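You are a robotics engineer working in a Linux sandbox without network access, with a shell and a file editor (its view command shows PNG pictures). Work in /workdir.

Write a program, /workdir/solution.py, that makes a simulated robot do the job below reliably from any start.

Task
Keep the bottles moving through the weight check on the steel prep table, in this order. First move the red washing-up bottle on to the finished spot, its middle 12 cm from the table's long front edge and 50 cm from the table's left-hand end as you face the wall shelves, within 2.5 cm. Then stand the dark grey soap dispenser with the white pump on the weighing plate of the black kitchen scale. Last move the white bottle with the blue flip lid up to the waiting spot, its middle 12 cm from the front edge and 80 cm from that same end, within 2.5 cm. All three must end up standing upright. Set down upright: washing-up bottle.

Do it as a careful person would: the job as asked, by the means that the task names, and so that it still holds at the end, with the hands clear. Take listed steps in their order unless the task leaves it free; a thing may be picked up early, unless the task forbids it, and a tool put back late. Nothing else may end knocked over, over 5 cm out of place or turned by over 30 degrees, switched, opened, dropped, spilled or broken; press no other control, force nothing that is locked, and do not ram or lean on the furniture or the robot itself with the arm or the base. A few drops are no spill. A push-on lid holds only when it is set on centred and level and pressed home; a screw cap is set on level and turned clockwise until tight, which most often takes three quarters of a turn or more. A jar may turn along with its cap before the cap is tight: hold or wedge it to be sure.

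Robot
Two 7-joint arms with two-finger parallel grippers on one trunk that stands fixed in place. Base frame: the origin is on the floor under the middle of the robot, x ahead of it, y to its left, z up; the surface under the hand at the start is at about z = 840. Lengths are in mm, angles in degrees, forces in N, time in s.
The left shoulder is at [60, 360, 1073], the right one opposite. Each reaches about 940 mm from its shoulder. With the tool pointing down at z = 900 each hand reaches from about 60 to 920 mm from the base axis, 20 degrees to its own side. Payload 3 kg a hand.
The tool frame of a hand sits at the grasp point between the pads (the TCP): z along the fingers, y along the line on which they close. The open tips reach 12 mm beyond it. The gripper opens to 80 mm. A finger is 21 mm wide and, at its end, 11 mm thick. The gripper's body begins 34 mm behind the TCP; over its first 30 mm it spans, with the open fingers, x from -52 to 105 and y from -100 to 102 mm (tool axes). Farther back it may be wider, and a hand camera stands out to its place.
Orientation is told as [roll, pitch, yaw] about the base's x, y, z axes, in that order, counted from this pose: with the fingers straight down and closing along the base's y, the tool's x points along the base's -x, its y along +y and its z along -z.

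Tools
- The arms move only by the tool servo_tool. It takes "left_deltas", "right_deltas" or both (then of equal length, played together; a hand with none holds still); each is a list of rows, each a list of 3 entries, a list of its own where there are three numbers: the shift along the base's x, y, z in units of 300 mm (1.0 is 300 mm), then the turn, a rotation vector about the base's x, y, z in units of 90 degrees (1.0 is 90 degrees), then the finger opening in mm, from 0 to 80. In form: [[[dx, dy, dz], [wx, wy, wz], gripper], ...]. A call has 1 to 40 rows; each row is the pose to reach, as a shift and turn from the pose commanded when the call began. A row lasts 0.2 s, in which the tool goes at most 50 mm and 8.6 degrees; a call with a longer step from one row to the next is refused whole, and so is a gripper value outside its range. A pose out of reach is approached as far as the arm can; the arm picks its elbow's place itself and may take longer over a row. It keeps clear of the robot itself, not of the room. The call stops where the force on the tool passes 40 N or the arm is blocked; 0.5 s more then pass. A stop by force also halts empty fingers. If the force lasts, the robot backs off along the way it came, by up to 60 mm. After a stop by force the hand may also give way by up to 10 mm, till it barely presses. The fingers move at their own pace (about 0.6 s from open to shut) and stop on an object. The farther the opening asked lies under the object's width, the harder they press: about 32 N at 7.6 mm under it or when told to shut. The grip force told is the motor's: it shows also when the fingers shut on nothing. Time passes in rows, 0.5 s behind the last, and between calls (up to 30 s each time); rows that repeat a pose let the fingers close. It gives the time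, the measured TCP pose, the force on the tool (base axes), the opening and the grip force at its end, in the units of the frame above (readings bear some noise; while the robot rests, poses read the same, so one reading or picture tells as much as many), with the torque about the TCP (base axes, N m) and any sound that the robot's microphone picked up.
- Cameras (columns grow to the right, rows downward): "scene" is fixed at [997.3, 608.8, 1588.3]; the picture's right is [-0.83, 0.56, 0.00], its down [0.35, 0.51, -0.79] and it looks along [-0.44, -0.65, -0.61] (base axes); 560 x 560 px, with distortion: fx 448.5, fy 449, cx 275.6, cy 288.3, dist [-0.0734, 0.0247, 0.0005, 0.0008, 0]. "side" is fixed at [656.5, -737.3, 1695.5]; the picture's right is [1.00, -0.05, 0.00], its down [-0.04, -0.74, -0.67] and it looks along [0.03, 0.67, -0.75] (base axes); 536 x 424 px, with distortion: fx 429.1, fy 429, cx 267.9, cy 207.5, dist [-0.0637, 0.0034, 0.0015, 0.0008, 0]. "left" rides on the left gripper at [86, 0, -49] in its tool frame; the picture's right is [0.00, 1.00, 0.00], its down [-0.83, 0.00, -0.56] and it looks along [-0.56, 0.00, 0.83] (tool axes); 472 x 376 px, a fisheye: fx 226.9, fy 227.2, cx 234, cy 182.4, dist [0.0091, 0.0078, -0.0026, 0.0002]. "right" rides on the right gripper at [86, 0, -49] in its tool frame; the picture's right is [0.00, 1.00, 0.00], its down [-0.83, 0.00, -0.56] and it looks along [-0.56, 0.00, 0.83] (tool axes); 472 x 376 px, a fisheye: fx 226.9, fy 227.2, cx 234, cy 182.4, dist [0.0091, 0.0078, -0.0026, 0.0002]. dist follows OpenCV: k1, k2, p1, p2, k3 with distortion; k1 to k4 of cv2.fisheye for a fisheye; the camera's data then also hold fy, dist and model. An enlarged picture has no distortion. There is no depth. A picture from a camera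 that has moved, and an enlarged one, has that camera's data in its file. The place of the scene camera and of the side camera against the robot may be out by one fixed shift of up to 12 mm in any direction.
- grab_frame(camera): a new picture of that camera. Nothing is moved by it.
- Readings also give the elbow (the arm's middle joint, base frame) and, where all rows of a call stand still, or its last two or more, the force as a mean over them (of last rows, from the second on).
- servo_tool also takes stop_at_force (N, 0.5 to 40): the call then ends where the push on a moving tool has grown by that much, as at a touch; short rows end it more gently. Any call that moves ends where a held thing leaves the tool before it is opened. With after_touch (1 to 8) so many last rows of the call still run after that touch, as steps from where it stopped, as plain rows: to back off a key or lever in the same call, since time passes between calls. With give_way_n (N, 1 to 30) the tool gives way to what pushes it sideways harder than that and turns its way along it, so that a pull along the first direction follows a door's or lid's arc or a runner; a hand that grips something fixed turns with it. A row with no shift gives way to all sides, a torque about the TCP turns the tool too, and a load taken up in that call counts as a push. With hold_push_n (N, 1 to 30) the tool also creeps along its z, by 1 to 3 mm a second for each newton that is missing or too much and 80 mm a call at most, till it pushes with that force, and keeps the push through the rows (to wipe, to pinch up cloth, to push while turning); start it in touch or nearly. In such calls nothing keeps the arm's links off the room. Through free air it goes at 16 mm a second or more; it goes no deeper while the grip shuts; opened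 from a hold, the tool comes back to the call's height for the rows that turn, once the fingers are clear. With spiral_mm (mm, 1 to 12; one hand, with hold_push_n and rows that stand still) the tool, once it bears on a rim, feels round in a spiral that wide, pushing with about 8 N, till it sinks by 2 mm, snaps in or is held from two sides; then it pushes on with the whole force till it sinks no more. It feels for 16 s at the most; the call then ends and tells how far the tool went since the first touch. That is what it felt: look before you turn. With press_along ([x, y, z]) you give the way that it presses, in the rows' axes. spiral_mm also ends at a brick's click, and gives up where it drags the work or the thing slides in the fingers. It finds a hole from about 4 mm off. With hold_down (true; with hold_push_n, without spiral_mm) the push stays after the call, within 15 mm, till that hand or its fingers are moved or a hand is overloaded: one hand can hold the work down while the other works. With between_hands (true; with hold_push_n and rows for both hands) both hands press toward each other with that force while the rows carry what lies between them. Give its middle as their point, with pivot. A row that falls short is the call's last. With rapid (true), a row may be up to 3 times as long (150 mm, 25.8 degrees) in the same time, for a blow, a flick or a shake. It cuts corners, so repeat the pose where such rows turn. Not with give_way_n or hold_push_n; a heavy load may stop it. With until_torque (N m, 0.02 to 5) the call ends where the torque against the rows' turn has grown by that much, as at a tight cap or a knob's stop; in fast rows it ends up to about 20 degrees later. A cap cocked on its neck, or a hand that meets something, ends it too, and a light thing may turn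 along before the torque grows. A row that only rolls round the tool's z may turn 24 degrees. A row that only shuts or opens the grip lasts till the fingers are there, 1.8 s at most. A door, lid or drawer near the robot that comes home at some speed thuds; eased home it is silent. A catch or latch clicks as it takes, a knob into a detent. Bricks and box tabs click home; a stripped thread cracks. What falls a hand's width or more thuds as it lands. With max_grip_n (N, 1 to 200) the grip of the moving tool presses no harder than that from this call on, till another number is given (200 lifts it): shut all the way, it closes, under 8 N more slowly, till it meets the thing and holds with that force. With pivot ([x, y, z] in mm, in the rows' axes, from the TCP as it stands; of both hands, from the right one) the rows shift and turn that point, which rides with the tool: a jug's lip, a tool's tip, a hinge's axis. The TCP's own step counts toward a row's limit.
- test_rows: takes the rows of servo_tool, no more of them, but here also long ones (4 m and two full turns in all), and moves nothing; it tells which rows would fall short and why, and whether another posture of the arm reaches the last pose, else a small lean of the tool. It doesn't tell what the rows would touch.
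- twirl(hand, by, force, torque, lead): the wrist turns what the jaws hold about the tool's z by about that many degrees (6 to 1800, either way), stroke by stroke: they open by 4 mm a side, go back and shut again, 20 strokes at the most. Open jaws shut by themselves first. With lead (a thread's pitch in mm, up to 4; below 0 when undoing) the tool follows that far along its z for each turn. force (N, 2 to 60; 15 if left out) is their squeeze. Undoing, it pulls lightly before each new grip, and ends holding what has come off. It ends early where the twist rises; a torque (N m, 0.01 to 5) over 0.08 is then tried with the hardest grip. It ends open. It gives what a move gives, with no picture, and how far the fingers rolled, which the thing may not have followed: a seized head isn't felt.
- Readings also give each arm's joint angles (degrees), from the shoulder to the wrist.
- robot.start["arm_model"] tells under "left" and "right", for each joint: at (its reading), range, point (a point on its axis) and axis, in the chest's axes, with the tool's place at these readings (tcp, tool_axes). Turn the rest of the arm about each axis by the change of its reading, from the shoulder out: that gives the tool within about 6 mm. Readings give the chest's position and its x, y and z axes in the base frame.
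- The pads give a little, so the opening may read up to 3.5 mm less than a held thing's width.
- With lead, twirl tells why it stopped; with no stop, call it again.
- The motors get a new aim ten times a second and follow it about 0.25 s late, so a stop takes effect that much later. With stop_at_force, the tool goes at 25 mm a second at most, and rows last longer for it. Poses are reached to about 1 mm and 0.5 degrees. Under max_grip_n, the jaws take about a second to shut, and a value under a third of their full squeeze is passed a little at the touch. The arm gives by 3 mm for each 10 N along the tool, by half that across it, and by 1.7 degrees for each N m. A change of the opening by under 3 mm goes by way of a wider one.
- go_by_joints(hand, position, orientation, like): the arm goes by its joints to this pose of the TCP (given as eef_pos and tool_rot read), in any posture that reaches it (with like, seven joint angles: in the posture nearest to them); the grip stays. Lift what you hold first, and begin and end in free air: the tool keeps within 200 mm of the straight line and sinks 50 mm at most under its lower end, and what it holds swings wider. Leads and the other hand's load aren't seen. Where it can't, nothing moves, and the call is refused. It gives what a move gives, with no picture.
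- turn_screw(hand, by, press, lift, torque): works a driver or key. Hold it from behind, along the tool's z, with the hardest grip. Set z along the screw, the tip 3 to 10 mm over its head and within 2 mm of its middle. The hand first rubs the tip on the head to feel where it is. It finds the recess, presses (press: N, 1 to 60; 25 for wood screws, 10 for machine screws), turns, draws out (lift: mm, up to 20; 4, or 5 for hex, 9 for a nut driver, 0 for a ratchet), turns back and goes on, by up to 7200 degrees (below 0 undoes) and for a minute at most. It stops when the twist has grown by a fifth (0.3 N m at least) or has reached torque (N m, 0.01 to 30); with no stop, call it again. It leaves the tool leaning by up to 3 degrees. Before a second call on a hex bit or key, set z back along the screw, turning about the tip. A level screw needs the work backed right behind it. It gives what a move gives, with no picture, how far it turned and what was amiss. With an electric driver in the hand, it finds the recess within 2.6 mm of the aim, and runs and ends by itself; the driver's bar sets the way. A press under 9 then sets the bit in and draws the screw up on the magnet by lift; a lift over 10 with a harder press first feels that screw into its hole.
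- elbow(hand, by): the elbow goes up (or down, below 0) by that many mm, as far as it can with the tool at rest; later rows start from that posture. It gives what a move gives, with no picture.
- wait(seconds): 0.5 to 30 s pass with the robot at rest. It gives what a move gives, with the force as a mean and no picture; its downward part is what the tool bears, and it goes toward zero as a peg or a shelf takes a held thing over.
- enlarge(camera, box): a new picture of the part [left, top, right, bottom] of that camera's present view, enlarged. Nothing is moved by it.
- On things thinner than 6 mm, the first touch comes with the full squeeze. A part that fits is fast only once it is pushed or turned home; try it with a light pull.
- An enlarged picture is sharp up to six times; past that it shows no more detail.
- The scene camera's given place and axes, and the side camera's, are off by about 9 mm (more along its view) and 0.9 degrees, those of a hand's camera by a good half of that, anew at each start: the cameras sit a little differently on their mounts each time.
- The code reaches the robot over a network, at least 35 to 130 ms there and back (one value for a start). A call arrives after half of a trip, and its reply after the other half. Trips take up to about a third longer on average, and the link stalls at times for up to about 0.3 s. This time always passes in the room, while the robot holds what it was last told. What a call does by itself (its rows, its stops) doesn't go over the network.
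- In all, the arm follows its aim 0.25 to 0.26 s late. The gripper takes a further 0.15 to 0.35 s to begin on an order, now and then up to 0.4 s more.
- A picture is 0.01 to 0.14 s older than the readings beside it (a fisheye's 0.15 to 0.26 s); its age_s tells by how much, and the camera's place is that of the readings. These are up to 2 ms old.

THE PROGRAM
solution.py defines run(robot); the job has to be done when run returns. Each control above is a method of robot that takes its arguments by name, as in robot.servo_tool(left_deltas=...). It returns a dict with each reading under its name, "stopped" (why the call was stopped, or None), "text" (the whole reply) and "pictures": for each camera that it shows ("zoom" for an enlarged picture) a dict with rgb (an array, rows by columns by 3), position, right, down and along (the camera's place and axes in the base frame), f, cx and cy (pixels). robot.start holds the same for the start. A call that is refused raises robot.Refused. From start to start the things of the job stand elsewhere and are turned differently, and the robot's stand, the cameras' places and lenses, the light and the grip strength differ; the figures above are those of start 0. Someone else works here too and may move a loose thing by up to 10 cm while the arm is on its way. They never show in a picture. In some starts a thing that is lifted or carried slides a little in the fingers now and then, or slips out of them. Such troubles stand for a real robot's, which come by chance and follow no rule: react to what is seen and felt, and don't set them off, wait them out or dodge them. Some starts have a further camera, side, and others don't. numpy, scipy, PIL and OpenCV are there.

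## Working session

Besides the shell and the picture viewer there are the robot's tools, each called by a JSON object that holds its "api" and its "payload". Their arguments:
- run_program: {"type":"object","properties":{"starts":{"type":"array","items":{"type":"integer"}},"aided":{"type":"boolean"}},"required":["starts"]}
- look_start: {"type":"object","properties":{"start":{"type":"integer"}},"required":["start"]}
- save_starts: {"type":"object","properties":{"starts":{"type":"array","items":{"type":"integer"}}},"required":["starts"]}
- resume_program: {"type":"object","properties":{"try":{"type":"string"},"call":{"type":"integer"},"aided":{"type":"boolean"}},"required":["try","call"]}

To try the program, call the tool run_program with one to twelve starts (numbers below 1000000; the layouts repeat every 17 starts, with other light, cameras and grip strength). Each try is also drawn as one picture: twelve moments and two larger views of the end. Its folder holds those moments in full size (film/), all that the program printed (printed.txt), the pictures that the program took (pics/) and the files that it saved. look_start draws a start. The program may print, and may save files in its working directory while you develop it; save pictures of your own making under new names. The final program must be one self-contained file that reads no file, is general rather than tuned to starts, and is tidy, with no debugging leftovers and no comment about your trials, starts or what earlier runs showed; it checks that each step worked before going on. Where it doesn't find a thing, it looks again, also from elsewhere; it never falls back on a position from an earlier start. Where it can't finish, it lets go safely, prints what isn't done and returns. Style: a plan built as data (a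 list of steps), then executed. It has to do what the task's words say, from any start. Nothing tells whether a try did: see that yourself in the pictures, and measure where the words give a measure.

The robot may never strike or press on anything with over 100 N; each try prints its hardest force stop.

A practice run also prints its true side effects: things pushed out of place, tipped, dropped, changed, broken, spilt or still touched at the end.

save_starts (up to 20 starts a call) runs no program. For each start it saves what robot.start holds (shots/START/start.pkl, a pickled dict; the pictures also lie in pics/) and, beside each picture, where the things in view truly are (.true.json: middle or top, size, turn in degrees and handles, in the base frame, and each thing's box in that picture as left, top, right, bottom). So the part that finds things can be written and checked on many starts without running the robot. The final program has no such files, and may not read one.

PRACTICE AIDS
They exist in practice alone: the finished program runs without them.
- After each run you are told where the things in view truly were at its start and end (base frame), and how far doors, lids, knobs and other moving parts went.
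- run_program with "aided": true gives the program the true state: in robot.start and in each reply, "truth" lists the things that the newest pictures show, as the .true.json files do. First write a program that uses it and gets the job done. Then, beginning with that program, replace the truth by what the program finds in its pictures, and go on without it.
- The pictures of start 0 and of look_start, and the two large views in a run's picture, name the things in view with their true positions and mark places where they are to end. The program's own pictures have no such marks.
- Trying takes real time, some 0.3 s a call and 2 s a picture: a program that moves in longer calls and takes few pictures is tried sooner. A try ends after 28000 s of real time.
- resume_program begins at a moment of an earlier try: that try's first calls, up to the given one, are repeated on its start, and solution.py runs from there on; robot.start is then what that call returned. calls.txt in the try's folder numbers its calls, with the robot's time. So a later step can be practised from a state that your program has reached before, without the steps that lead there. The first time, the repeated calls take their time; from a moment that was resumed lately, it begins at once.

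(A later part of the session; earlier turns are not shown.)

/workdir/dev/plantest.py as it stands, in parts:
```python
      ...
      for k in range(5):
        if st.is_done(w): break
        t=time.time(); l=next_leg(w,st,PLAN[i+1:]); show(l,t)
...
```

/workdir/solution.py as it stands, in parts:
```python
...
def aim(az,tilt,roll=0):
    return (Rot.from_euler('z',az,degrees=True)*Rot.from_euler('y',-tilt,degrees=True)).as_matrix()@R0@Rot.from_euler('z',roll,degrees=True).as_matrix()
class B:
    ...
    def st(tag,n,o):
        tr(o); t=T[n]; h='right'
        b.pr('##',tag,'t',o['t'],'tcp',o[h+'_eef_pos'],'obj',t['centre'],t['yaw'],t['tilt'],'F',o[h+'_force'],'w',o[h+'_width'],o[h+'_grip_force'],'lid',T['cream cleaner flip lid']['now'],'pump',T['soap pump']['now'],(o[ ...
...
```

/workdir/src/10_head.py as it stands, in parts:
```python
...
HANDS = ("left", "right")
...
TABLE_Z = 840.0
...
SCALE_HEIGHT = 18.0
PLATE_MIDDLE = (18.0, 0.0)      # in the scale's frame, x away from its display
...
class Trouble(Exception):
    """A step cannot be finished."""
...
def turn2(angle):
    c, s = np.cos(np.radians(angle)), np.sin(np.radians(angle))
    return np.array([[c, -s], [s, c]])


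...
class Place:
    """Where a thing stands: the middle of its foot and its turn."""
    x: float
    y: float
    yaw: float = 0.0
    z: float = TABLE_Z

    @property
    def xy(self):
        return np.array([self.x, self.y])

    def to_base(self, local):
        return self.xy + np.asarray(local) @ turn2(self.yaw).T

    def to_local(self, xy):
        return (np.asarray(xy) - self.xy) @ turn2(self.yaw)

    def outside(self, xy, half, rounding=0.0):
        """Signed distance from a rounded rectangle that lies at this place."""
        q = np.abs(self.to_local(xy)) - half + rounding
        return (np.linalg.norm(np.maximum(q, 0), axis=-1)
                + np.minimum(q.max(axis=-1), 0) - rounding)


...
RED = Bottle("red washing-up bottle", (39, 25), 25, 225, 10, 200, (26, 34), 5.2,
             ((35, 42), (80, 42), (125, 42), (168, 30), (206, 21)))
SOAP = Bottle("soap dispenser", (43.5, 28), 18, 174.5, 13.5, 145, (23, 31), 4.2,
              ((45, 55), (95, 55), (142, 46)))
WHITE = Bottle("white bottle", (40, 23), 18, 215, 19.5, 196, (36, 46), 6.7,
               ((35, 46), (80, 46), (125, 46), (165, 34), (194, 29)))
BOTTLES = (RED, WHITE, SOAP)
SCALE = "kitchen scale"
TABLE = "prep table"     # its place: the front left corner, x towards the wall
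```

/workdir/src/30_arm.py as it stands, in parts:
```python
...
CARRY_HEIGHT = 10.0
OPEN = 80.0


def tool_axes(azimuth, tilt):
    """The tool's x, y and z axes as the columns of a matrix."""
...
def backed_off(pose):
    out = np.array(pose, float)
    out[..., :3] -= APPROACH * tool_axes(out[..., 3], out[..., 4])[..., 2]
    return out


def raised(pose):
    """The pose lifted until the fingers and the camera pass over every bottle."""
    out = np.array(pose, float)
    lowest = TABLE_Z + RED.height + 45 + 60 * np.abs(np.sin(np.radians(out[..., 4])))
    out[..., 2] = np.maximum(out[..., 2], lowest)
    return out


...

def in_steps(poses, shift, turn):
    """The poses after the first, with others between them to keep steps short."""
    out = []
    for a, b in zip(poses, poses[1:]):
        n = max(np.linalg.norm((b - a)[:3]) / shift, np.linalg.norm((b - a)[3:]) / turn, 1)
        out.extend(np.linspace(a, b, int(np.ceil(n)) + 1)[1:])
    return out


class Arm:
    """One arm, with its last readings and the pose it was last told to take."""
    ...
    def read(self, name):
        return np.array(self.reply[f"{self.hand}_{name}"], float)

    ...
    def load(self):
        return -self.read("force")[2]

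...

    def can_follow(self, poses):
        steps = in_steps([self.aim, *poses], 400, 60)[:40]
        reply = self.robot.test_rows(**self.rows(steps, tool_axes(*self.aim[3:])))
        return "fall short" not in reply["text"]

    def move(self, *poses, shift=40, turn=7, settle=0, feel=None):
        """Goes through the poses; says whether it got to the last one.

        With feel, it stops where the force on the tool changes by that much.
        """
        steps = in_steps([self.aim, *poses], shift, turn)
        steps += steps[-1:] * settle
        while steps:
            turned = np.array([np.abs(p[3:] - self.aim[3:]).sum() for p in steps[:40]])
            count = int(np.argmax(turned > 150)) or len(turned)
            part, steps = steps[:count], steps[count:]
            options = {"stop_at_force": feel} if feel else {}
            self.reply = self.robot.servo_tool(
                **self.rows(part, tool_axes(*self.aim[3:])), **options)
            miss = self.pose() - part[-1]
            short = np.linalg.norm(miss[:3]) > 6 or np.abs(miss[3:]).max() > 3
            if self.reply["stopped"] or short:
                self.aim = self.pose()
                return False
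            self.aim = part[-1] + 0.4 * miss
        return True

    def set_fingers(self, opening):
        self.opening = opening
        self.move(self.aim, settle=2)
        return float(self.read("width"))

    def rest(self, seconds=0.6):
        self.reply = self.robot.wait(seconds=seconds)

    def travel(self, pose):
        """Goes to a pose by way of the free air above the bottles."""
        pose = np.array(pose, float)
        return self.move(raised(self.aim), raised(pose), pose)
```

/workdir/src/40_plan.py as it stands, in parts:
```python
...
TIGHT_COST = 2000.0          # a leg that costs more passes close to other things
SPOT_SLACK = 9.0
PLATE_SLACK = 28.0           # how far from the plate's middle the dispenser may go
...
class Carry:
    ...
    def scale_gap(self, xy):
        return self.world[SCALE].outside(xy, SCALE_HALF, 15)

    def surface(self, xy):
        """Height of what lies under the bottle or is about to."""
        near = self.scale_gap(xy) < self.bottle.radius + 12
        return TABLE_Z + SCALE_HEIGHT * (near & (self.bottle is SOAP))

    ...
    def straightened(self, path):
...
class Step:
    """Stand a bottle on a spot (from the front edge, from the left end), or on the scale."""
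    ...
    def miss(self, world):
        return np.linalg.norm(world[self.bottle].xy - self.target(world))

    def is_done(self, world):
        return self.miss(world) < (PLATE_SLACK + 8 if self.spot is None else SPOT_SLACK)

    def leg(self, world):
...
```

```bash
cd /workdir; cat > src/50_job.py <<'E'


# ---------------------------------------------------------------- the job

PLAN = [
    Step(RED, "the finished spot", spot=(120, 500)),
    Step(SOAP, "the scale's weighing plate"),
    Step(WHITE, "the waiting spot", spot=(120, 800)),
]
VIEWPOINTS = [       # each further round looks from elsewhere
    {"left": [(640, 600, 1230, 0, -20), (620, 230, 1280, 0, -10)],
     "right": [(680, -100, 1280, 0, 0), (620, -430, 1280, 0, -10)]},
    {"left": [(680, 80, 1230, 0, -20), (700, 470, 1250, 0, -10)],
     "right": [(720, -260, 1200, 0, 0), (640, -580, 1230, 0, -20)]},
]
PARKED = {"left": (480, 600, 1260, 0, 0), "right": (480, -600, 1260, 0, 0)}
TOUCH = 2.5              # a change of force that means a touch or a slip
MAX_LEGS = 14            # for one step


class Job:
    def __init__(self, robot):
        self.arms = {hand: Arm(robot, hand) for hand in HANDS}
        self.eyes = Eyes(robot)
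        self.world = {}

    def survey(self):
        """Looks over the whole table, from more places till everything is found."""
        views = []
        for viewpoints in VIEWPOINTS:
            for hand, poses in viewpoints.items():
                self.clear_way_for(hand)
                for pose in poses:
                    self.arms[hand].travel(pose)
                    views.append(self.eyes.view(hand))
            found = self.eyes.find_all(views, self.world)
            self.world.update(found)
            missing = [thing for thing in (TABLE, SCALE, *BOTTLES) if thing not in found]
            if not missing:
                return
        raise Trouble("not found standing: " + ", ".join(getattr(t, "name", t) for t in missing))

    def clear_way_for(self, hand):
        for other, arm in self.arms.items():
            if other != hand and np.linalg.norm(arm.aim - PARKED[other]) > 10:
                arm.travel(PARKED[other])

    def glance(self, arm, bottle):
        """Updates the world from a hand's camera; gives how far things have moved."""
        seen = self.eyes.follow(self.eyes.view(arm.hand), self.world, bottle)
        if seen is None:
            return np.inf
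        moved = max(np.linalg.norm(place.xy - self.world[t].xy) for t, place in seen.items())
        self.world.update(seen)
        return moved

    def carry_out(self, step, later):
        for _ in range(MAX_LEGS):
            if step.miss(self.world) < step.slack / 2:
                return
            leg = next_leg(self.world, step, later)
            if leg is None:
                self.survey()
                leg = next_leg(self.world, step, later)
            if leg is None:
                raise Trouble(f"no safe way to move the {step.bottle.name}")
            self.perform(leg)
        raise Trouble(f"the {step.bottle.name} did not get to its place")

    def perform(self, leg):
        """Does a leg as far as it goes well, and ends with the hand open and raised."""
        arm, bottle = self.arms[leg.carry.hand], leg.carry.bottle
        self.clear_way_for(arm.hand)
        moved = self.reach_for(arm, leg)
        if moved < REPLAN_SHIFT:
            hold = Hold(arm, leg, self.world[bottle])
            if hold.pick_up():
                hold.carry()
            self.world[bottle] = hold.put_down()
            arm.move(backed_off(arm.aim), shift=20)
            moved = self.glance(arm, bottle)
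        arm.move(raised(arm.aim), shift=30)
        if np.isinf(moved):
            self.survey()

    def reach_for(self, arm, leg):
        """Brings the open hand round the bottle's top, looking on the way."""
        bottle = leg.carry.bottle

        def grasp():
            place = self.world[bottle]
            return leg.carry.poses([*place.xy, leg.path[0, 2]], place.z)[0]

        if not arm.travel(raised(backed_off(grasp()))):
            raise Trouble(f"cannot reach the {bottle.name}")
        moved = self.glance(arm, bottle)
        if moved < REPLAN_SHIFT and arm.aim[2] > backed_off(grasp())[2] + 20:
            arrived = arm.move(backed_off(grasp()), shift=20, feel=2 * TOUCH)
            moved = self.glance(arm, bottle) if arrived else np.inf
        if moved < REPLAN_SHIFT:
            arrived = arm.move(backed_off(grasp()), grasp(), shift=15, feel=2 * TOUCH)
            moved = self.glance(arm, bottle) if arrived else np.inf
            if moved < REPLAN_SHIFT:
                arm.move(grasp())
            else:
                arm.move(backed_off(arm.aim), shift=20)
        return moved

    def withdraw(self):
        """Sets down whatever is held and takes both hands away."""
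        for hand, arm in self.arms.items():
            if arm.opening < OPEN:
                arm.set_down(SCALE_HEIGHT + 2 * CARRY_HEIGHT)
                arm.set_fingers(OPEN)
                arm.move(backed_off(arm.aim), shift=20)
            arm.travel(PARKED[hand])


def run(robot):
    job, todo, done = Job(robot), list(PLAN), set()
    try:
        job.survey()
        for _ in range(2 * len(PLAN)):
            job.carry_out(todo[0], todo[1:])
            done.add(todo[0])
            job.survey()
            todo = [s for s in PLAN if s not in done or s.miss(job.world) > s.slack]
            if not todo:
                break
    except (Trouble, robot.Refused) as trouble:
        print("Stopped:", trouble)
    try:
        job.withdraw()
    except robot.Refused as refusal:
        print("The hands could not be taken away:", refusal)
    for step in PLAN:
        if step in todo:
            print(f"Not done: the {step.bottle.name} is not on {step.goal}.")
        else:
            print(f"Done: the {step.bottle.name} stands on {step.goal}, "
                  f"{step.miss(job.world):.0f} mm from its middle.")
E
cat > src/45_hold.py <<'E'


# ---------------------------------------------------------------- holding

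class Hold:
    """A bottle between the fingers, from the pick to the release."""

    def __init__(self, arm, leg, start):
        self.arm, self.leg, self.start = arm, leg, start
        self.bottle, self.route = leg.carry.bottle, leg.carry
        self.first_azimuth = arm.aim[3]
        self.surface = start.z       # what the bottle is kept above
        self.sag = 0.0               # how far it has slid down in the fingers

    def pose(self, state, clearance=CARRY_HEIGHT):
        return self.route.poses(state, self.surface + self.sag + clearance)[0]

    def state(self):
        return self.arm.aim[[0, 1, 3]]

    def hangs(self):
        self.arm.rest()
        return self.arm.load() > 0.65 * self.bottle.weight

    def pick_up(self):
        least, most = self.bottle.grip_width
        if not least < self.arm.set_fingers(0.0) < most:
            return False
        self.arm.move(self.pose(self.state()), shift=5)
        return self.hangs()

    def carry(self):
        """Follows the leg's route till its end, or till the bottle slips or touches."""
        path = self.route.straightened([self.state(), *self.leg.path[1:]])
        states = in_steps(path, 8, 4, split=2)
        for _ in range(8):
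            if not states:
                return
            surfaces = self.route.surface(np.array(states)[:, :2])
            if surfaces[0] > self.surface and not self.step_up(surfaces[0]):
                return
            count = int(np.argmax(surfaces > self.surface)) or len(states)
            if self.arm.move(*map(self.pose, states[:count]), shift=10, feel=TOUCH):
                states = states[count:]
            elif self.over_edge() and self.lift_again():
                gone = np.linalg.norm(np.array(states) - self.state(), axis=1).argmin()
                states = states[gone + 1:]
            else:
                return

    def step_up(self, surface):
        """Feels how low the bottle hangs, then raises it over the scale's edge."""
        if self.route.scale_gap(self.arm.aim[:2]) > self.bottle.radius:
            if not self.arm.set_down(CARRY_HEIGHT + 5):
                return False
            self.sag = max(self.arm.aim[2] - self.pose(self.state(), 0)[2], 0)
            if self.sag > 5:
                return False
        self.surface = surface
        self.arm.move(self.pose(self.state()), shift=10)
        return self.hangs()

    def over_edge(self):
        """Whether the bottle has neither the table nor the plate under its whole foot."""
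        xy, scale = self.arm.aim[:2], self.route.world[SCALE]
        return (self.route.scale_gap(xy) < self.bottle.radius
                and np.abs(scale.to_local(xy) - PLATE_MIDDLE).max() > 40)

    def lift_again(self):
        for _ in range(3):
            if self.arm.read("width") < 4:
                return False
            self.sag += 8
            self.arm.move(self.pose(self.state()), shift=4)
            if self.hangs():
                return True
        return False

    def put_down(self):
        """Lets the bottle stand where it is; gives the place that it should now have."""
        self.arm.set_down(self.arm.aim[2] - self.route.poses(self.state(), TABLE_Z)[0, 2] + 5)
        self.arm.set_fingers(OPEN)
        x, y, azimuth = self.state()
        on_scale = self.route.scale_gap(np.array([x, y])) < 0
        return Place(x, y, self.start.yaw + azimuth - self.first_azimuth,
                     TABLE_Z + SCALE_HEIGHT * on_scale)
E
python3 - <<'E'
p='/workdir/src/30_arm.py'; s=open(p).read()
s=s.replace('''def in_steps(poses, shift, turn):
    """The poses after the first, with others between them to keep steps short."""
    out = []
    for a, b in zip(poses, poses[1:]):
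        n = max(np.linalg.norm((b - a)[:3]) / shift, np.linalg.norm((b - a)[3:]) / turn, 1)
''','''def in_steps(poses, shift, turn, split=3):
    """The poses after the first, with others between them to keep steps short."""
    out = []
    for a, b in zip(poses, poses[1:]):
        lengths, angles = np.split(b - a, [split])
        n = max(np.linalg.norm(lengths) / shift, np.linalg.norm(angles) / turn, 1)
''')
s=s.replace('''    def travel(self, pose):''','''    def set_down(self, depth):
        """Lowers a hanging load till it touches; says whether it did."""
        self.rest()
        if self.load() < LEAST_LOAD:
            return False
        return not self.move(self.aim - [0, 0, depth, 0, 0], shift=3, feel=TOUCH)

    def travel(self, pose):''')
s=s.replace("OPEN = 80.0\n","OPEN = 80.0\nTOUCH = 2.5              # a change of force that means a touch or a slip\nLEAST_LOAD = 2.0\n")
i=s.index("    def can_follow"); j=s.index("    def move(")
s=s[:i]+s[j:]
open(p,'w').write(s)
p='/workdir/src/50_job.py'; s=open(p).read()
s=s.replace("TOUCH = 2.5              # a change of force that means a touch or a slip\n","REPLAN_SHIFT = 14.0      # things that have moved further call for a new route\n")
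s=s.replace("if step.miss(self.world) < step.slack / 2:","if step.miss(self.world) < step.slack - 9:")
open(p,'w').write(s)
p='/workdir/src/40_plan.py'; s=open(p).read()
s=s.replace('''    def is_done(self, world):
        return self.miss(world) < (PLATE_SLACK + 8 if self.spot is None else SPOT_SLACK)
''','''    @property
    def slack(self):
        """The greatest miss at which the step counts as done."""
        return PLATE_SLACK + 14 if self.spot is None else SPOT_SLACK
''').replace("SPOT_SLACK = 9.0","SPOT_SLACK = 17.0")
open(p,'w').write(s)
p='/workdir/dev/plantest.py'; s=open(p).read()
s=s.replace("st.is_done(w)","st.miss(w)<st.slack-9"); open(p,'w').write(s)
E
cat > dev/stub_eyes.py <<'E'

class Eyes:
    def __init__(self, robot): self.robot=robot
    def view(self, hand): return self.robot.grab_frame(camera=hand)
    def truth_world(self):
        T=self.robot.T
        w={}
        for n,b in NAMES.items():
            if n in T and T[n]['tilt']<8: w[b]=Place(*T[n]['centre'][:2],T[n]['yaw'],858. if T[n]['foot_top_z'][0]>850 else 840.)
        p=T['kitchen scale pan']; yaw=p['yaw']+90; w[SCALE]=Place(*(np.array(p['top'][:2])-turn2(yaw)@[18,0]),yaw)
        f=T['front of the prep table']['top']; w[TABLE]=Place(f[0]-130,f[1]+870)
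        return w
    def find_all(self, views, world): return self.truth_world()
    def follow(self, view, world, bottle):
        w=self.truth_world()
        return w if bottle in w else None
E
cat > dev/tail.py <<'E'

# ======== development logging
import json, time as _time
NAMES={'washing-up liquid':RED,'grey soap dispenser':SOAP,'cream cleaner':WHITE}
def LOG(*a): print(*a,file=open('log.txt','a'))
class Spy:
    def __init__(s,r):
        s.r=r; s.start=r.start; s.Refused=r.Refused; s.T={}; s.n=0; s.shots=[]; s.last=r.start; s.tr(r.start)
    def tr(s,o):
        for t in o.get('truth',[]):
            old=s.T.get(t['name']); s.T[t['name']]=t
            if old:
                a=np.array(old.get('centre',old.get('top'))); b=np.array(t.get('centre',t.get('top')))
                if t['name'] in ('soap pump','cream cleaner flip lid','kitchen scale tare button'):
                    if abs(old['now']-t['now'])>0.3: LOG('      PART',t['name'],old['now'],t['now'])
                elif np.linalg.norm(a-b)>1.5 or abs(old.get('tilt',0)-t.get('tilt',0))>1: LOG('      MOVED',t['name'],a,'->',b,'yaw',old.get('yaw'),t.get('yaw'),'tilt',t.get('tilt'))
    def __getattr__(s,name):
        def f(**k):
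            o=getattr(s.r,name)(**k); s.n+=1
            if 'left_eef_pos' in o: s.last=o
            if name=='servo_tool':
                h='left' if 'left_deltas' in k else 'right'
                LOG(s.n,h,len(k[h+'_deltas']),'feel' if 'stop_at_force' in k else '','t',o['t'],o[h+'_eef_pos'],o[h+'_tool_rot'],'F',o[h+'_force'],'T',o[h+'_torque'],'w',o[h+'_width'],o[h+'_grip_force'],o['stopped'] or '', 'SOUND' if 'sound' in o else '',o.get('sound',''))
            elif name=='wait': LOG(s.n,'wait',o['left_force'],o['right_force'],o['left_width'],o['right_width'])
            else: LOG(s.n,name,k)
            s.tr(o)
            if name=='grab_frame':
                h=k['camera']; p=o['pictures'][h]
                cv2.imwrite('v%03d.png'%s.n,np.ascontiguousarray(p['rgb'][:,:,::-1]))
                import sys; fr=sys._getframe(); st=[]
                while fr: st.append(fr.f_code.co_name); fr=fr.f_back
                d={a:(np.array(b).tolist()) for a,b in p.items() if a!='rgb'}
                d.update(hand=h,tcp=o[h+'_eef_pos'],rot=o[h+'_tool_rot'],width=o[h+'_width'],truth=dict(s.T),stack=st[1:5],t=o['t'],other=o[('left' if h=='right' else 'right')+'_eef_pos'])
                json.dump(d,open('v%03d.json'%s.n,'w'))
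            return o
        return f
_next_leg=next_leg
def next_leg(world,step,later):
    t=_time.time(); l=_next_leg(world,step,later)
    LOG('WORLD',{getattr(k,'name',k)[:5]:(round(v.x),round(v.y),round(v.yaw),round(v.z)) for k,v in world.items()})
    LOG('LEG',None if l is None else (l.carry.bottle.name[:5],l.carry.hand,l.carry.tilt,round(l.cost),np.round(l.carry.straightened(l.path)).astype(int).tolist()),'%.1fs'%(_time.time()-t))
    return l
_run=run
def run(robot):
    t=_time.time(); spy=Spy(robot)
    try: _run(spy)
    finally:
        L=open('log.txt').read(); print('calls',spy.n,'legs',L.count('LEG'),'t',spy.last['t'],'real %.0f'%(_time.time()-t))
E
cat > dev/build.sh <<'E'
#!/bin/bash
# build.sh stub|dev|final
cd /workdir
case $1 in
stub) cat src/10_head.py dev/stub_eyes.py src/30_arm.py src/40_plan.py src/45_hold.py src/50_job.py dev/tail.py > solution.py;;
dev) cat src/[0-9]*.py dev/tail.py > solution.py;;
final) cat src/[0-9]*.py > solution.py;;
esac
python3 -m py_compile solution.py && wc -l solution.py
E
chmod +x dev/build.sh; dev/build.sh stub; rm -rf __pycache__
```

```text
831 solution.py
```

{"api": "run_program", "payload": {"starts": [0,1], "aided": true}}

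```text
start 0: the program crashed; ended at 6 s after 3 calls; force stops 0; side effects: none; picture: runs/006_start0/film.png
truly, at the start (base frame, mm): washing-up liquid middle [627.0, 286.0, 952.0], turned 0.0 degrees; front of the prep table top [640.0, -180.0, 840.0], turned 0.0 degrees; grey soap dispenser middle [687.0, -107.0, 912.0], turned 130.0 degrees; kitchen scale pan top [918.0, -190.0, 858.0], turned -90.0 degrees; cream cleaner middle [536.0, -447.0, 943.0], turned 0.0 degrees; cream cleaner flip lid middle [536.0, -447.0, 1050.0], turned to -0.0 degrees (shut 0.0, open 150.0); soap pump middle [693.0, -105.0, 1006.0], slid to -0.0 (shut 0.0, open 13.0); sink plug middle [830.0, 240.0, 858.0], turned 0.0 degrees; scrubbing brush middle [849.0, 47.0, 882.0], turned 80.0 degrees; sponge middle [910.0, 180.0, 856.0]; kitchen scale tare button middle [814.0, -245.0, 859.0], slid to -0.0 (shut 0.0, open 2.0); pail lid middle [925.0, 480.0, 844.0], turned 0.0 degrees
truly, at the end (base frame, mm): washing-up liquid middle [627.0, 286.0, 952.0], turned 0.0 degrees; front of the prep table top [640.0, -180.0, 840.0], turned 0.0 degrees; grey soap dispenser middle [687.0, -107.0, 912.0], turned 130.0 degrees; kitchen scale pan top [918.0, -190.0, 858.0], turned -90.0 degrees; cream cleaner middle [536.0, -447.0, 943.0], turned 0.0 degrees; cream cleaner flip lid middle [536.0, -447.0, 1050.0], turned to -0.0 degrees (shut 0.0, open 150.0)
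truly, parts that move: cream cleaner flip lid turns from 0 (shut) to 150 (open) degrees: -0 at the start, -0 to -0 on the way, -0 at the end; soap pump slides from 0 (shut) to 13 (open) mm: -0 at the start, -0 to -0 on the way, -0 at the end; kitchen scale tare button slides from 0 (shut) to 2 (open) mm: -0 at the start, -0 to -0 on the way, -0 at the end
calls 3 legs 0 t 6.1 real 9
Traceback (most recent call last):
  File "solution.py", line 829, in run
    try: _run(spy)
         ~~~~^^^^^
  File "solution.py", line 764, in run
    job.survey()
    ~~~~~~~~~~^^
  File "solution.py", line 677, in survey
    views.append(self.eyes.view(hand))
                 ~~~~~~~~~~~~~~^^^^^^
  File "solution.py", line 100, in view
    def view(self, hand): return self.robot.grab_frame(camera=hand)
                                 ~~~~~~~~~~~~~~~~~~~~~^^^^^^^^^^^^^
  File "solution.py", line 816, in f
    d.update(hand=h,tcp=o[h+'_eef_pos'],rot=o[h+'_tool_rot'],width=o[h+'_width'],truth=dict(s.T),stack=st[1:5],t=o['t'],other=o[('left' if h=='right' else 'right')+'_eef_pos'])
                        ~^^^^^^^^^^^^^^
KeyError: 'left_eef_pos'

start 1: the program crashed; ended at 7 s after 3 calls; force stops 0; side effects: none; picture: runs/006_start1/film.png
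truly, at the start (base frame, mm): washing-up liquid middle [548.0, -68.0, 952.0], turned 0.0 degrees; front of the prep table top [640.0, -130.0, 840.0], turned 0.0 degrees; grey soap dispenser middle [613.0, -150.0, 912.0], turned -169.0 degrees; kitchen scale pan top [918.0, -140.0, 858.0], turned -90.0 degrees; cream cleaner middle [698.0, -400.0, 943.0], turned 0.0 degrees; cream cleaner flip lid middle [698.0, -400.0, 1050.0], turned to -0.0 degrees (shut 0.0, open 150.0); soap pump middle [615.0, -144.0, 1006.0], slid to -0.0 (shut 0.0, open 13.0); tomato middle [870.0, -380.0, 869.0], turned 0.0 degrees; tomato middle [870.0, -470.0, 869.0], turned 80.0 degrees; kitchen scale tare button middle [814.0, -195.0, 859.0], slid to -0.0 (shut 0.0, open 2.0); lemon middle [870.0, -560.0, 872.0], turned 160.0 degrees; steel pan middle [920.0, -470.0, 890.0], turned -90.0 degrees; scrubbing brush middle [849.0, 97.0, 882.0], turned 80.0 degrees
truly, at the end (base frame, mm): washing-up liquid middle [548.0, -68.0, 952.0], turned 0.0 degrees; front of the prep table top [640.0, -130.0, 840.0], turned 0.0 degrees; grey soap dispenser middle [613.0, -150.0, 912.0], turned -169.0 degrees; kitchen scale pan top [918.0, -140.0, 858.0], turned -90.0 degrees; cream cleaner middle [698.0, -400.0, 943.0], turned 0.0 degrees; cream cleaner flip lid middle [698.0, -400.0, 1050.0], turned to -0.0 degrees (shut 0.0, open 150.0)
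truly, parts that move: cream cleaner flip lid turns from 0 (shut) to 150 (open) degrees: -0 at the start, -0 to -0 on the way, -0 at the end; soap pump slides from 0 (shut) to 13 (open) mm: -0 at the start, -0 to -0 on the way, -0 at the end; kitchen scale tare button slides from 0 (shut) to 2 (open) mm: -0 at the start, -0 to -0 on the way, -0 at the end
calls 3 legs 0 t 6.5 real 11
Traceback (most recent call last):
  File "solution.py", line 829, in run
    try: _run(spy)
         ~~~~^^^^^
  File "solution.py", line 764, in run
    job.survey()
    ~~~~~~~~~~^^
  File "solution.py", line 677, in survey
    views.append(self.eyes.view(hand))
                 ~~~~~~~~~~~~~~^^^^^^
  File "solution.py", line 100, in view
    def view(self, hand): return self.robot.grab_frame(camera=hand)
                                 ~~~~~~~~~~~~~~~~~~~~~^^^^^^^^^^^^^
  File "solution.py", line 816, in f
    d.update(hand=h,tcp=o[h+'_eef_pos'],rot=o[h+'_tool_rot'],width=o[h+'_width'],truth=dict(s.T),stack=st[1:5],t=o['t'],other=o[('left' if h=='right' else 'right')+'_eef_pos'])
                        ~^^^^^^^^^^^^^^
KeyError: 'left_eef_pos'
```

```bash
cd /workdir; sed -i "s/tcp=o\[h+'_eef_pos'\],rot=o\[h+'_tool_rot'\],width=o\[h+'_width'\]/tcp=s.last[h+'_eef_pos'],rot=s.last[h+'_tool_rot'],width=s.last[h+'_width']/; s/t=o\['t'\],other=o\[/t=s.last['t'],other=s.last[/" dev/tail.py
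sed -i 's/def view(self, hand): return self.robot.grab_frame(camera=hand)/def view(self, arm): arm.rest(0.5); return self.robot.grab_frame(camera=arm.hand)/' dev/stub_eyes.py
sed -i 's/self.eyes.view(hand)/self.eyes.view(self.arms[hand])/; s/self.eyes.view(arm.hand)/self.eyes.view(arm)/' src/50_job.py; dev/build.sh stub; wc -l src/*
```

```text
831 solution.py
   96 src/10_head.py
  127 src/30_arm.py
  317 src/40_plan.py
   86 src/45_hold.py
  141 src/50_job.py
  767 total
```

{"api": "run_program", "payload": {"starts": [0,1], "aided": true}}

```text
start 0: the program ran to its end; ended at 222 s after 124 calls; force stops 0; side effects: none; picture: runs/007_start0/film.png
truly, at the start (base frame, mm): washing-up liquid middle [627.0, 286.0, 952.0], turned 0.0 degrees; front of the prep table top [640.0, -180.0, 840.0], turned 0.0 degrees; grey soap dispenser middle [687.0, -107.0, 912.0], turned 130.0 degrees; kitchen scale pan top [918.0, -190.0, 858.0], turned -90.0 degrees; cream cleaner middle [536.0, -447.0, 943.0], turned 0.0 degrees; cream cleaner flip lid middle [536.0, -447.0, 1050.0], turned to -0.0 degrees (shut 0.0, open 150.0); soap pump middle [693.0, -105.0, 1006.0], slid to -0.0 (shut 0.0, open 13.0); sink plug middle [830.0, 240.0, 858.0], turned 0.0 degrees; scrubbing brush middle [849.0, 47.0, 882.0], turned 80.0 degrees; sponge middle [910.0, 180.0, 856.0]; kitchen scale tare button middle [814.0, -245.0, 859.0], slid to -0.0 (shut 0.0, open 2.0); pail lid middle [925.0, 480.0, 844.0], turned 0.0 degrees
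truly, at the end (base frame, mm): washing-up liquid middle [630.0, 189.0, 952.0], turned 0.0 degrees; front of the prep table top [640.0, -180.0, 840.0], turned 0.0 degrees; grey soap dispenser middle [911.0, -198.0, 930.0], turned 130.0 degrees; kitchen scale pan top [918.0, -190.0, 858.0], turned -90.0 degrees; cream cleaner middle [630.0, -109.0, 943.0], turned 1.0 degrees
truly, parts that move: cream cleaner flip lid turns from 0 (shut) to 150 (open) degrees: -0 at the start, -0 to 0.4 on the way, -0 at the end; soap pump slides from 0 (shut) to 13 (open) mm: -0 at the start, -0 to -0 on the way, -0 at the end; kitchen scale tare button slides from 0 (shut) to 2 (open) mm: -0 at the start, -0 to -0 on the way, -0 at the end; spray bottle trigger turns from 0 (shut) to 20 (open) degrees: -0 at the start, -0 to -0 on the way, -0 at the end
Done: the red washing-up bottle stands on the finished spot, 1 mm from its middle.
Done: the soap dispenser stands on the scale's weighing plate, 11 mm from its middle.
Done: the white bottle stands on the waiting spot, 1 mm from its middle.
calls 124 legs 3 t 222.3 real 308

start 1: the program ran to its end; ended at 232 s after 125 calls; force stops 0; side effects: none; picture: runs/007_start1/film.png
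truly, at the start (base frame, mm): washing-up liquid middle [548.0, -68.0, 952.0], turned 0.0 degrees; front of the prep table top [640.0, -130.0, 840.0], turned 0.0 degrees; grey soap dispenser middle [613.0, -150.0, 912.0], turned -169.0 degrees; kitchen scale pan top [918.0, -140.0, 858.0], turned -90.0 degrees; cream cleaner middle [698.0, -400.0, 943.0], turned 0.0 degrees; cream cleaner flip lid middle [698.0, -400.0, 1050.0], turned to -0.0 degrees (shut 0.0, open 150.0); soap pump middle [615.0, -144.0, 1006.0], slid to -0.0 (shut 0.0, open 13.0); tomato middle [870.0, -380.0, 869.0], turned 0.0 degrees; tomato middle [870.0, -470.0, 869.0], turned 80.0 degrees; kitchen scale tare button middle [814.0, -195.0, 859.0], slid to -0.0 (shut 0.0, open 2.0); lemon middle [870.0, -560.0, 872.0], turned 160.0 degrees; steel pan middle [920.0, -470.0, 890.0], turned -90.0 degrees; scrubbing brush middle [849.0, 97.0, 882.0], turned 80.0 degrees
truly, at the end (base frame, mm): washing-up liquid middle [632.0, 241.0, 952.0], turned 0.0 degrees; front of the prep table top [640.0, -130.0, 840.0], turned 0.0 degrees; grey soap dispenser middle [913.0, -135.0, 930.0], turned 178.0 degrees; kitchen scale pan top [918.0, -140.0, 858.0], turned -90.0 degrees; cream cleaner middle [629.0, -59.0, 943.0], turned 2.0 degrees
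truly, parts that move: cream cleaner flip lid turns from 0 (shut) to 150 (open) degrees: -0 at the start, -0 to 0.2 on the way, -0 at the end; soap pump slides from 0 (shut) to 13 (open) mm: -0 at the start, -0 to -0 on the way, -0 at the end; kitchen scale tare button slides from 0 (shut) to 2 (open) mm: -0 at the start, -0 to -0 on the way, -0 at the end; spray bottle trigger turns from 0 (shut) to 20 (open) degrees: -0 at the start, -0 to -0 on the way, -0 at the end
Done: the red washing-up bottle stands on the finished spot, 2 mm from its middle.
Done: the soap dispenser stands on the scale's weighing plate, 7 mm from its middle.
Done: the white bottle stands on the waiting spot, 1 mm from its middle.
calls 125 legs 3 t 231.6 real 307
```

```bash
cd /workdir; cut -c1-170 runs/007_start0/log.txt | grep -v "wait\|grab" | head -90
```

```text
1 right 11  t 2.9 [480.3, -601.5, 1260.7] [0.0, 0.0, 0.0] F [0.6, -1.1, -0.4] T [0.0, 0.03, 0.03] w 79.9 0.0   
2 left 12  t 6.1 [640.2, 600.9, 1229.9] [0.0, 20.0, -0.2] F [-0.7, -0.3, -0.2] T [0.0, 0.02, 0.0] w 80.0 0.1   
5 left 12  t 10.6 [619.5, 228.9, 1281.1] [0.0, 9.9, 0.2] F [0.4, -0.1, 0.3] T [0.01, -0.02, -0.01] w 80.0 0.1   
8 left 12  t 15.1 [481.3, 599.8, 1259.2] [0.0, 0.2, -0.1] F [0.2, 0.0, 0.3] T [0.01, 0.01, -0.02] w 80.0 0.1   
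9 right 16  t 19.0 [680.1, -99.2, 1279.5] [0.0, 0.0, 0.0] F [-0.3, -1.2, -0.9] T [-0.01, -0.01, -0.02] w 79.9 0.1   
12 right 11  t 23.3 [620.0, -429.3, 1280.1] [-0.1, 9.9, 0.1] F [-0.4, 0.2, 0.3] T [-0.02, 0.04, 0.01] w 79.9 0.1   
WORLD {'red w': (627, 286, 0, 840), 'soap ': (687, -107, 130, 840), 'white': (536, -447, 0, 840), 'kitch': (900, -190, 0, 840), 'prep ': (510, 690, 0, 840)}
LEG ('red w', 'left', 0, 97, [[627, 286, 0], [630, 190, 0]]) 0.3s
15 right 8  t 27.9 [481.4, -599.3, 1259.3] [0.1, 0.2, 0.1] F [-0.4, 0.1, -0.1] T [0.03, 0.01, -0.02] w 79.9 0.1   
16 left 12  t 31.1 [627.8, 285.2, 1109.7] [-0.1, 0.0, 0.0] F [-0.6, -0.1, -0.3] T [0.01, 0.02, -0.01] w 80.0 0.0   
19 left 6 feel t 36.1 [626.8, 285.6, 1040.4] [-0.1, -0.1, 0.0] F [0.2, 0.2, 0.2] T [0.01, 0.01, -0.02] w 80.0 0.1   
22 left 1  t 38.2 [627.0, 285.9, 1040.1] [-0.1, -0.1, 0.0] F [0.2, 0.8, -1.1] T [0.0, -0.02, 0.01] w 80.0 0.2   
23 left 3  t 40.0 [626.5, 286.6, 1040.1] [0.0, -0.1, 0.0] F [1.0, -0.5, 0.7] T [0.08, -0.05, 0.02] w 30.0 32.4   
24 left 2  t 41.1 [626.9, 286.5, 1050.1] [-0.1, 0.0, 0.0] F [0.8, -0.2, -5.0] T [-0.02, -0.01, 0.05] w 30.0 31.9   
      MOVED washing-up liquid [627. 286. 953.] -> [627. 286. 963.] yaw 0.0 0.0 tilt 0
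26 left 13 feel t 46.9 [629.4, 189.8, 1049.9] [-0.1, 0.0, 0.0] F [-0.5, -0.4, -5.3] T [-0.03, -0.01, 0.01] w 30.0 32.6   
      MOVED washing-up liquid [627. 286. 962.] -> [629. 190. 962.] yaw 0.0 0.0 tilt 0
28 left 5 feel t 49.8 [629.9, 190.3, 1040.3] [-0.1, 0.0, 0.0] F [-0.1, 0.2, -5.8] T [-0.04, -0.01, -0.01] w 30.0 32.0 stopped in row 5 (left hand): the force on the tool 
      MOVED washing-up liquid [629. 190. 962.] -> [630. 190. 953.] yaw 0.0 0.0 tilt 0
29 left 3  t 52.0 [629.5, 190.6, 1040.5] [-0.1, -0.1, 0.0] F [-0.2, -0.5, 0.5] T [-0.02, -0.02, 0.0] w 79.7 0.2   
30 left 4  t 53.5 [629.5, 190.2, 1110.0] [-0.1, -0.1, 0.0] F [0.5, -0.7, -0.1] T [0.03, -0.01, 0.03] w 79.7 0.3   
33 left 1  t 55.6 [629.4, 190.2, 1110.4] [-0.1, -0.1, 0.0] F [0.6, 0.9, -0.5] T [0.02, 0.01, 0.01] w 79.7 0.1   
34 left 13  t 59.1 [640.2, 600.7, 1229.7] [0.1, 20.0, 0.1] F [0.3, 0.0, -0.1] T [-0.01, 0.01, 0.01] w 79.7 0.0   
37 left 12  t 63.6 [619.9, 230.1, 1279.2] [-0.1, 10.1, -0.1] F [-0.9, 0.4, 0.2] T [-0.04, -0.04, 0.0] w 79.7 0.0   
40 left 12  t 68.1 [480.4, 599.7, 1260.3] [0.0, 0.0, -0.1] F [-0.5, 0.3, -0.3] T [-0.02, 0.0, -0.01] w 79.7 0.0   
41 right 16  t 72.1 [681.3, -99.5, 1278.7] [0.1, 0.2, 0.0] F [0.3, 0.6, -0.3] T [-0.01, 0.01, 0.02] w 79.9 0.1   
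44 right 11  t 76.2 [619.4, -429.3, 1279.4] [0.1, 10.0, 0.2] F [0.6, 1.0, 0.1] T [0.01, 0.01, -0.01] w 79.9 0.1   
WORLD {'red w': (630, 189, 0, 840), 'soap ': (687, -107, 130, 840), 'white': (536, -447, 0, 840), 'kitch': (900, -190, 0, 840), 'prep ': (510, 690, 0, 840)}
LEG ('soap ', 'right', 30, 338, [[687, -107, 12], [747, -167, 12], [912, -197, 12]]) 1.4s
47 right 11  t 82.5 [652.9, -114.9, 1140.3] [0.2, -29.8, 11.7] F [-0.3, 0.0, 0.0] T [-0.02, 0.02, 0.0] w 79.9 0.1   
50 right 5 feel t 88.1 [652.1, -115.1, 1048.2] [0.2, -29.8, 11.7] F [0.7, 0.2, 0.0] T [-0.01, 0.02, -0.01] w 79.9 0.1   
53 right 6 feel t 93.1 [686.9, -106.5, 988.5] [0.2, -29.8, 12.3] F [-0.4, -0.4, 0.8] T [0.0, -0.02, -0.01] w 79.9 0.0   
      MOVED tomato [ 870. -430.  869.] -> [ 960. -440.  870.] yaw 0.0 40.0 tilt 0
      MOVED tomato [ 960. -440.  870.] -> [ 870. -430.  869.] yaw 40.0 0.0 tilt 0
      MOVED tomato [ 870. -430.  869.] -> [ 960. -440.  870.] yaw 0.0 40.0 tilt 0
      MOVED tomato [ 960. -440.  870.] -> [ 870. -430.  869.] yaw 40.0 0.0 tilt 0
      MOVED tomato [ 870. -430.  869.] -> [ 960. -440.  870.] yaw 0.0 40.0 tilt 0
56 right 1  t 95.3 [687.0, -107.4, 987.4] [0.2, -30.3, 11.7] F [0.8, 0.0, 0.2] T [-0.02, -0.03, 0.01] w 79.9 0.1   
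      MOVED tomato [ 960. -440.  870.] -> [ 870. -430.  869.] yaw 40.0 0.0 tilt 0
      MOVED tomato [ 870. -430.  869.] -> [ 960. -440.  870.] yaw 0.0 40.0 tilt 0
57 right 3  t 97.1 [687.2, -107.3, 987.5] [0.1, -30.3, 11.8] F [-1.4, 0.7, 0.6] T [-0.02, -0.05, -0.01] w 26.8 32.0   
      MOVED tomato [ 960. -440.  870.] -> [ 870. -430.  869.] yaw 40.0 0.0 tilt 0
      MOVED tomato [ 870. -430.  869.] -> [ 960. -440.  870.] yaw 0.0 40.0 tilt 0
58 right 3  t 98.3 [687.1, -107.8, 997.4] [0.2, -30.1, 11.8] F [-0.1, -0.3, -4.8] T [-0.01, 0.0, 0.01] w 26.8 32.3   
      MOVED grey soap dispenser [ 687. -107.  912.] -> [ 687. -108.  922.] yaw 130.0 130.0 tilt 0
      MOVED tomato [ 960. -440.  870.] -> [ 870. -430.  869.] yaw 40.0 0.0 tilt 0
      MOVED tomato [ 870. -430.  869.] -> [ 960. -440.  870.] yaw 0.0 40.0 tilt 0
      MOVED tomato [ 960. -440.  870.] -> [ 870. -430.  869.] yaw 40.0 0.0 tilt 0
      MOVED tomato [ 870. -430.  869.] -> [ 960. -440.  870.] yaw 0.0 40.0 tilt 0
60 right 8 feel t 102.8 [730.9, -150.9, 997.3] [0.2, -30.1, 11.9] F [0.2, 0.3, -3.7] T [0.0, -0.06, -0.02] w 26.8 31.9   
      MOVED grey soap dispenser [ 686. -107.  922.] -> [ 731. -151.  922.] yaw 130.0 130.0 tilt 0
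      MOVED tomato [ 960. -440.  870.] -> [ 870. -430.  869.] yaw 40.0 0.0 tilt 0
      MOVED tomato [ 870. -430.  869.] -> [ 960. -440.  870.] yaw 0.0 40.0 tilt 0
      MOVED tomato [ 960. -440.  870.] -> [ 870. -520.  869.] yaw 40.0 80.0 tilt 0
      MOVED tomato [ 870. -520.  869.] -> [ 870. -430.  869.] yaw 80.0 0.0 tilt 0
      MOVED tomato [ 870. -430.  869.] -> [ 960. -440.  870.] yaw 0.0 40.0 tilt 0
      MOVED tomato [ 960. -440.  870.] -> [ 870. -520.  869.] yaw 40.0 80.0 tilt 0
62 right 5 feel t 105.8 [730.9, -151.2, 987.7] [0.1, -30.2, 11.9] F [-0.5, 0.1, -2.8] T [-0.04, 0.01, -0.01] w 26.8 32.0 stopped in row 5 (right hand): the force on the t
      MOVED grey soap dispenser [ 731. -151.  922.] -> [ 731. -151.  912.] yaw 130.0 130.0 tilt 0
      MOVED tomato [ 870. -520.  869.] -> [ 870. -430.  869.] yaw 80.0 0.0 tilt 0
      MOVED tomato [ 870. -430.  869.] -> [ 960. -440.  870.] yaw 0.0 40.0 tilt 0
      MOVED tomato [ 960. -440.  870.] -> [ 870. -520.  869.] yaw 40.0 80.0 tilt 0
63 right 3  t 107.0 [731.1, -150.7, 1015.4] [0.1, -30.0, 11.9] F [0.7, 0.3, -4.9] T [0.03, -0.01, 0.0] w 26.8 32.2   
      MOVED grey soap dispenser [ 731. -151.  912.] -> [ 731. -151.  940.] yaw 130.0 130.0 tilt 0
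      MOVED tomato [ 870. -520.  869.] -> [ 870. -430.  869.] yaw 80.0 0.0 tilt 0
      MOVED tomato [ 870. -430.  869.] -> [ 960. -440.  870.] yaw 0.0 40.0 tilt 0
      MOVED tomato [ 960. -440.  870.] -> [ 870. -520.  869.] yaw 40.0 80.0 tilt 0
      MOVED tomato [ 870. -520.  869.] -> [ 870. -430.  869.] yaw 80.0 0.0 tilt 0
      MOVED tomato [ 870. -430.  869.] -> [ 960. -440.  870.] yaw 0.0 40.0 tilt 0
      MOVED tomato [ 960. -440.  870.] -> [ 870. -520.  869.] yaw 40.0 80.0 tilt 0
65 right 24 feel t 114.2 [846.5, -184.9, 1015.4] [0.1, -29.8, 12.0] F [-0.1, 0.0, -4.4] T [-0.02, 0.01, -0.02] w 26.5 32.1 stopped in row 17 (right hand): the force on th
      MOVED grey soap dispenser [ 731. -151.  940.] -> [ 846. -185.  936.] yaw 130.0 130.0 tilt 1
      MOVED tomato [ 870. -520.  869.] -> [ 870. -430.  869.] yaw 80.0 0.0 tilt 0
      MOVED tomato [ 870. -430.  869.] -> [ 960. -440.  870.] yaw 0.0 40.0 tilt 0
      MOVED tomato [ 960. -440.  870.] -> [ 870. -520.  869.] yaw 40.0 80.0 tilt 0
66 right 3  t 115.5 [846.9, -184.2, 1024.3] [0.1, -29.8, 12.0] F [0.1, 0.1, -4.7] T [0.02, 0.03, -0.01] w 26.5 31.9   
      MOVED grey soap dispenser [ 846. -185.  936.] -> [ 846. -185.  945.] yaw 130.0 130.0 tilt 1
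      MOVED tomato [ 870. -520.  869.] -> [ 870. -430.  869.] yaw 80.0 0.0 tilt 0
      MOVED tomato [ 870. -430.  869.] -> [ 960. -440.  870.] yaw 0.0 40.0 tilt 0
      MOVED tomato [ 960. -440.  870.] -> [ 870. -520.  869.] yaw 40.0 80.0 tilt 0
      MOVED tomato [ 870. -520.  869.] -> [ 870. -430.  869.] yaw 80.0 0.0 tilt 0
      MOVED tomato [ 870. -430.  869.] -> [ 960. -440.  870.] yaw 0.0 40.0 tilt 0
      MOVED tomato [ 960. -440.  870.] -> [ 870. -520.  869.] yaw 40.0 80.0 tilt 0
68 right 9 feel t 120.0 [912.6, -197.0, 1023.4] [0.2, -29.8, 12.0] F [0.2, 0.6, -3.4] T [-0.02, 0.02, 0.02] w 26.4 32.7   
      MOVED grey soap dispenser [ 846. -185.  945.] -> [ 912. -197.  944.] yaw 130.0 130.0 tilt 1
      MOVED tomato [ 870. -520.  869.] -> [ 870. -430.  869.] yaw 80.0 0.0 tilt 0
      MOVED tomato [ 870. -430.  869.] -> [ 960. -440.  870.] yaw 0.0 40.0 tilt 0
      MOVED tomato [ 960. -440.  870.] -> [ 870. -520.  869.] yaw 40.0 80.0 tilt 0
      MOVED tomato [ 870. -520.  869.] -> [ 870. -430.  869.] yaw 80.0 0.0 tilt 0
      MOVED tomato [ 870. -430.  869.] -> [ 960. -440.  870.] yaw 0.0 40.0 tilt 0
```

View /workdir/runs/007_start0/film.png

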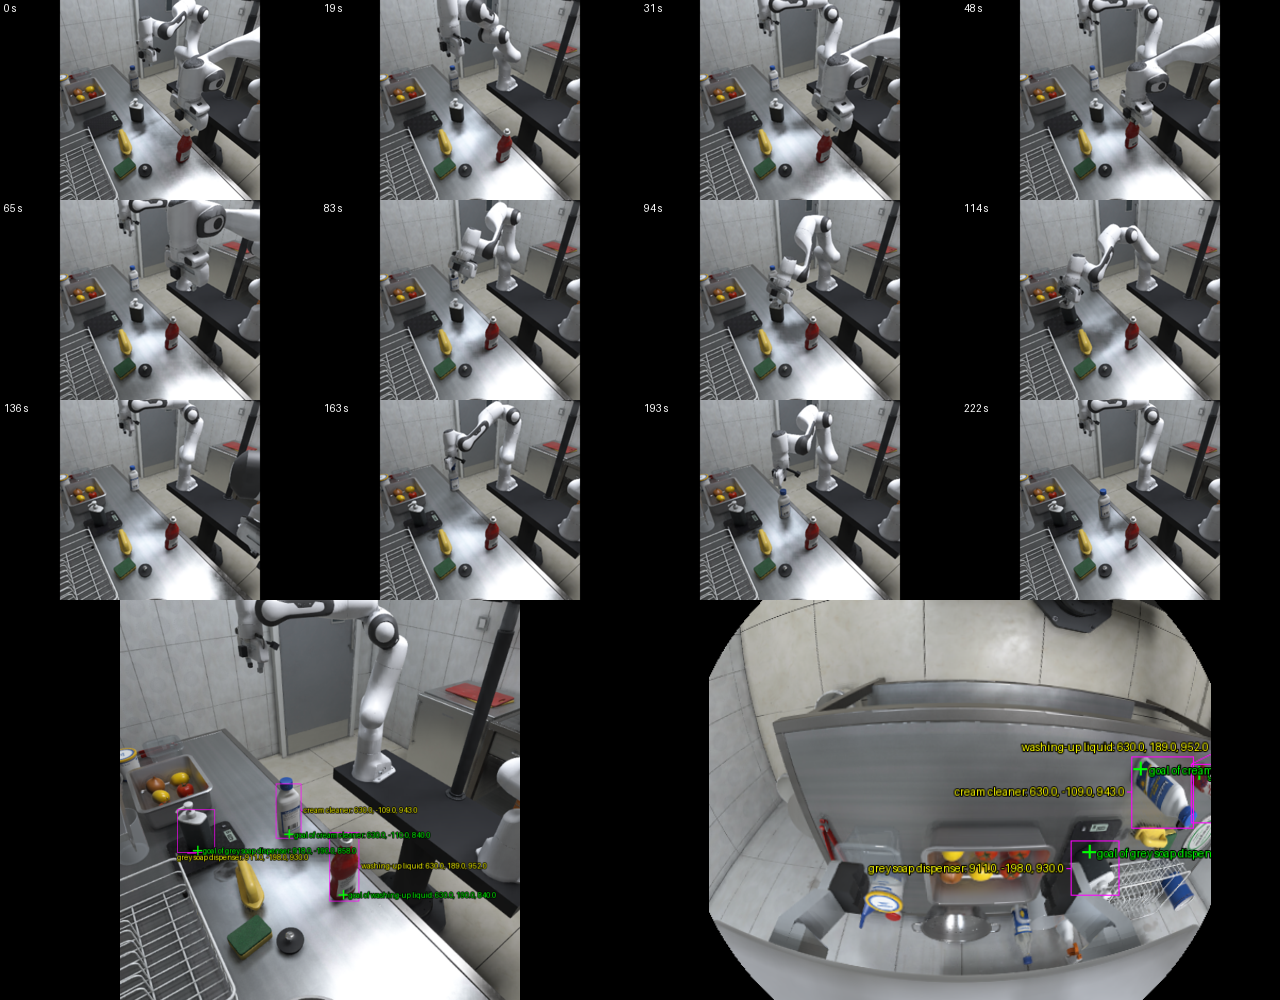

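```bash
cd /workdir; sed -i "s/            if old:/            if old and t['name'] not in ('tomato','lemon'):/" dev/tail.py; ls runs/007_start0/*.png | xargs -n1 basename | tr '\n' ' '; cat dev/mont.py; python3 dev/mont.py viz/m1.jpg 4 472 runs/007_start0/v0{04,07,11,14,18,21,32,49,52,55}.png runs/007_start0/v07[2-5].png runs/007_start1/v004.png
```

```text
film.png v004.png v007.png v011.png v014.png v018.png v021.png v032.png v036.png v039.png v043.png v046.png v049.png v052.png v055.png v074.png v079.png v082.png v086.png v089.png v092.png v095.png v107.png v112.png v115.png v119.png v122.png import sys,cv2,numpy as np
def mont(ims,out,cols=3,size=500,labels=None):
    cs=[]
    for i,im in enumerate(ims):
        h,w=im.shape[:2]; k=size/w
        im=cv2.resize(im,None,fx=k,fy=k,interpolation=cv2.INTER_AREA if k<1 else cv2.INTER_CUBIC)
        if labels: cv2.putText(im,str(labels[i]),(5,18),0,0.55,(0,255,255),2)
        cs.append(im[:,:size])
    rows=[]
    for r in range(0,len(cs),cols):
        row=cs[r:r+cols]; H=max(c.shape[0] for c in row)
        R=np.zeros((H,size*cols,3),np.uint8)
        for j,c in enumerate(row): R[:c.shape[0],j*size:j*size+c.shape[1]]=c
        rows.append(R)
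    cv2.imwrite(out,np.vstack(rows))
if __name__=='__main__':
    out,cols,size=sys.argv[1],int(sys.argv[2]),int(sys.argv[3])
    mont([cv2.imread(f) for f in sys.argv[4:]],out,cols,size,[f.split('/')[-1][:-4] for f in sys.argv[4:]])
```

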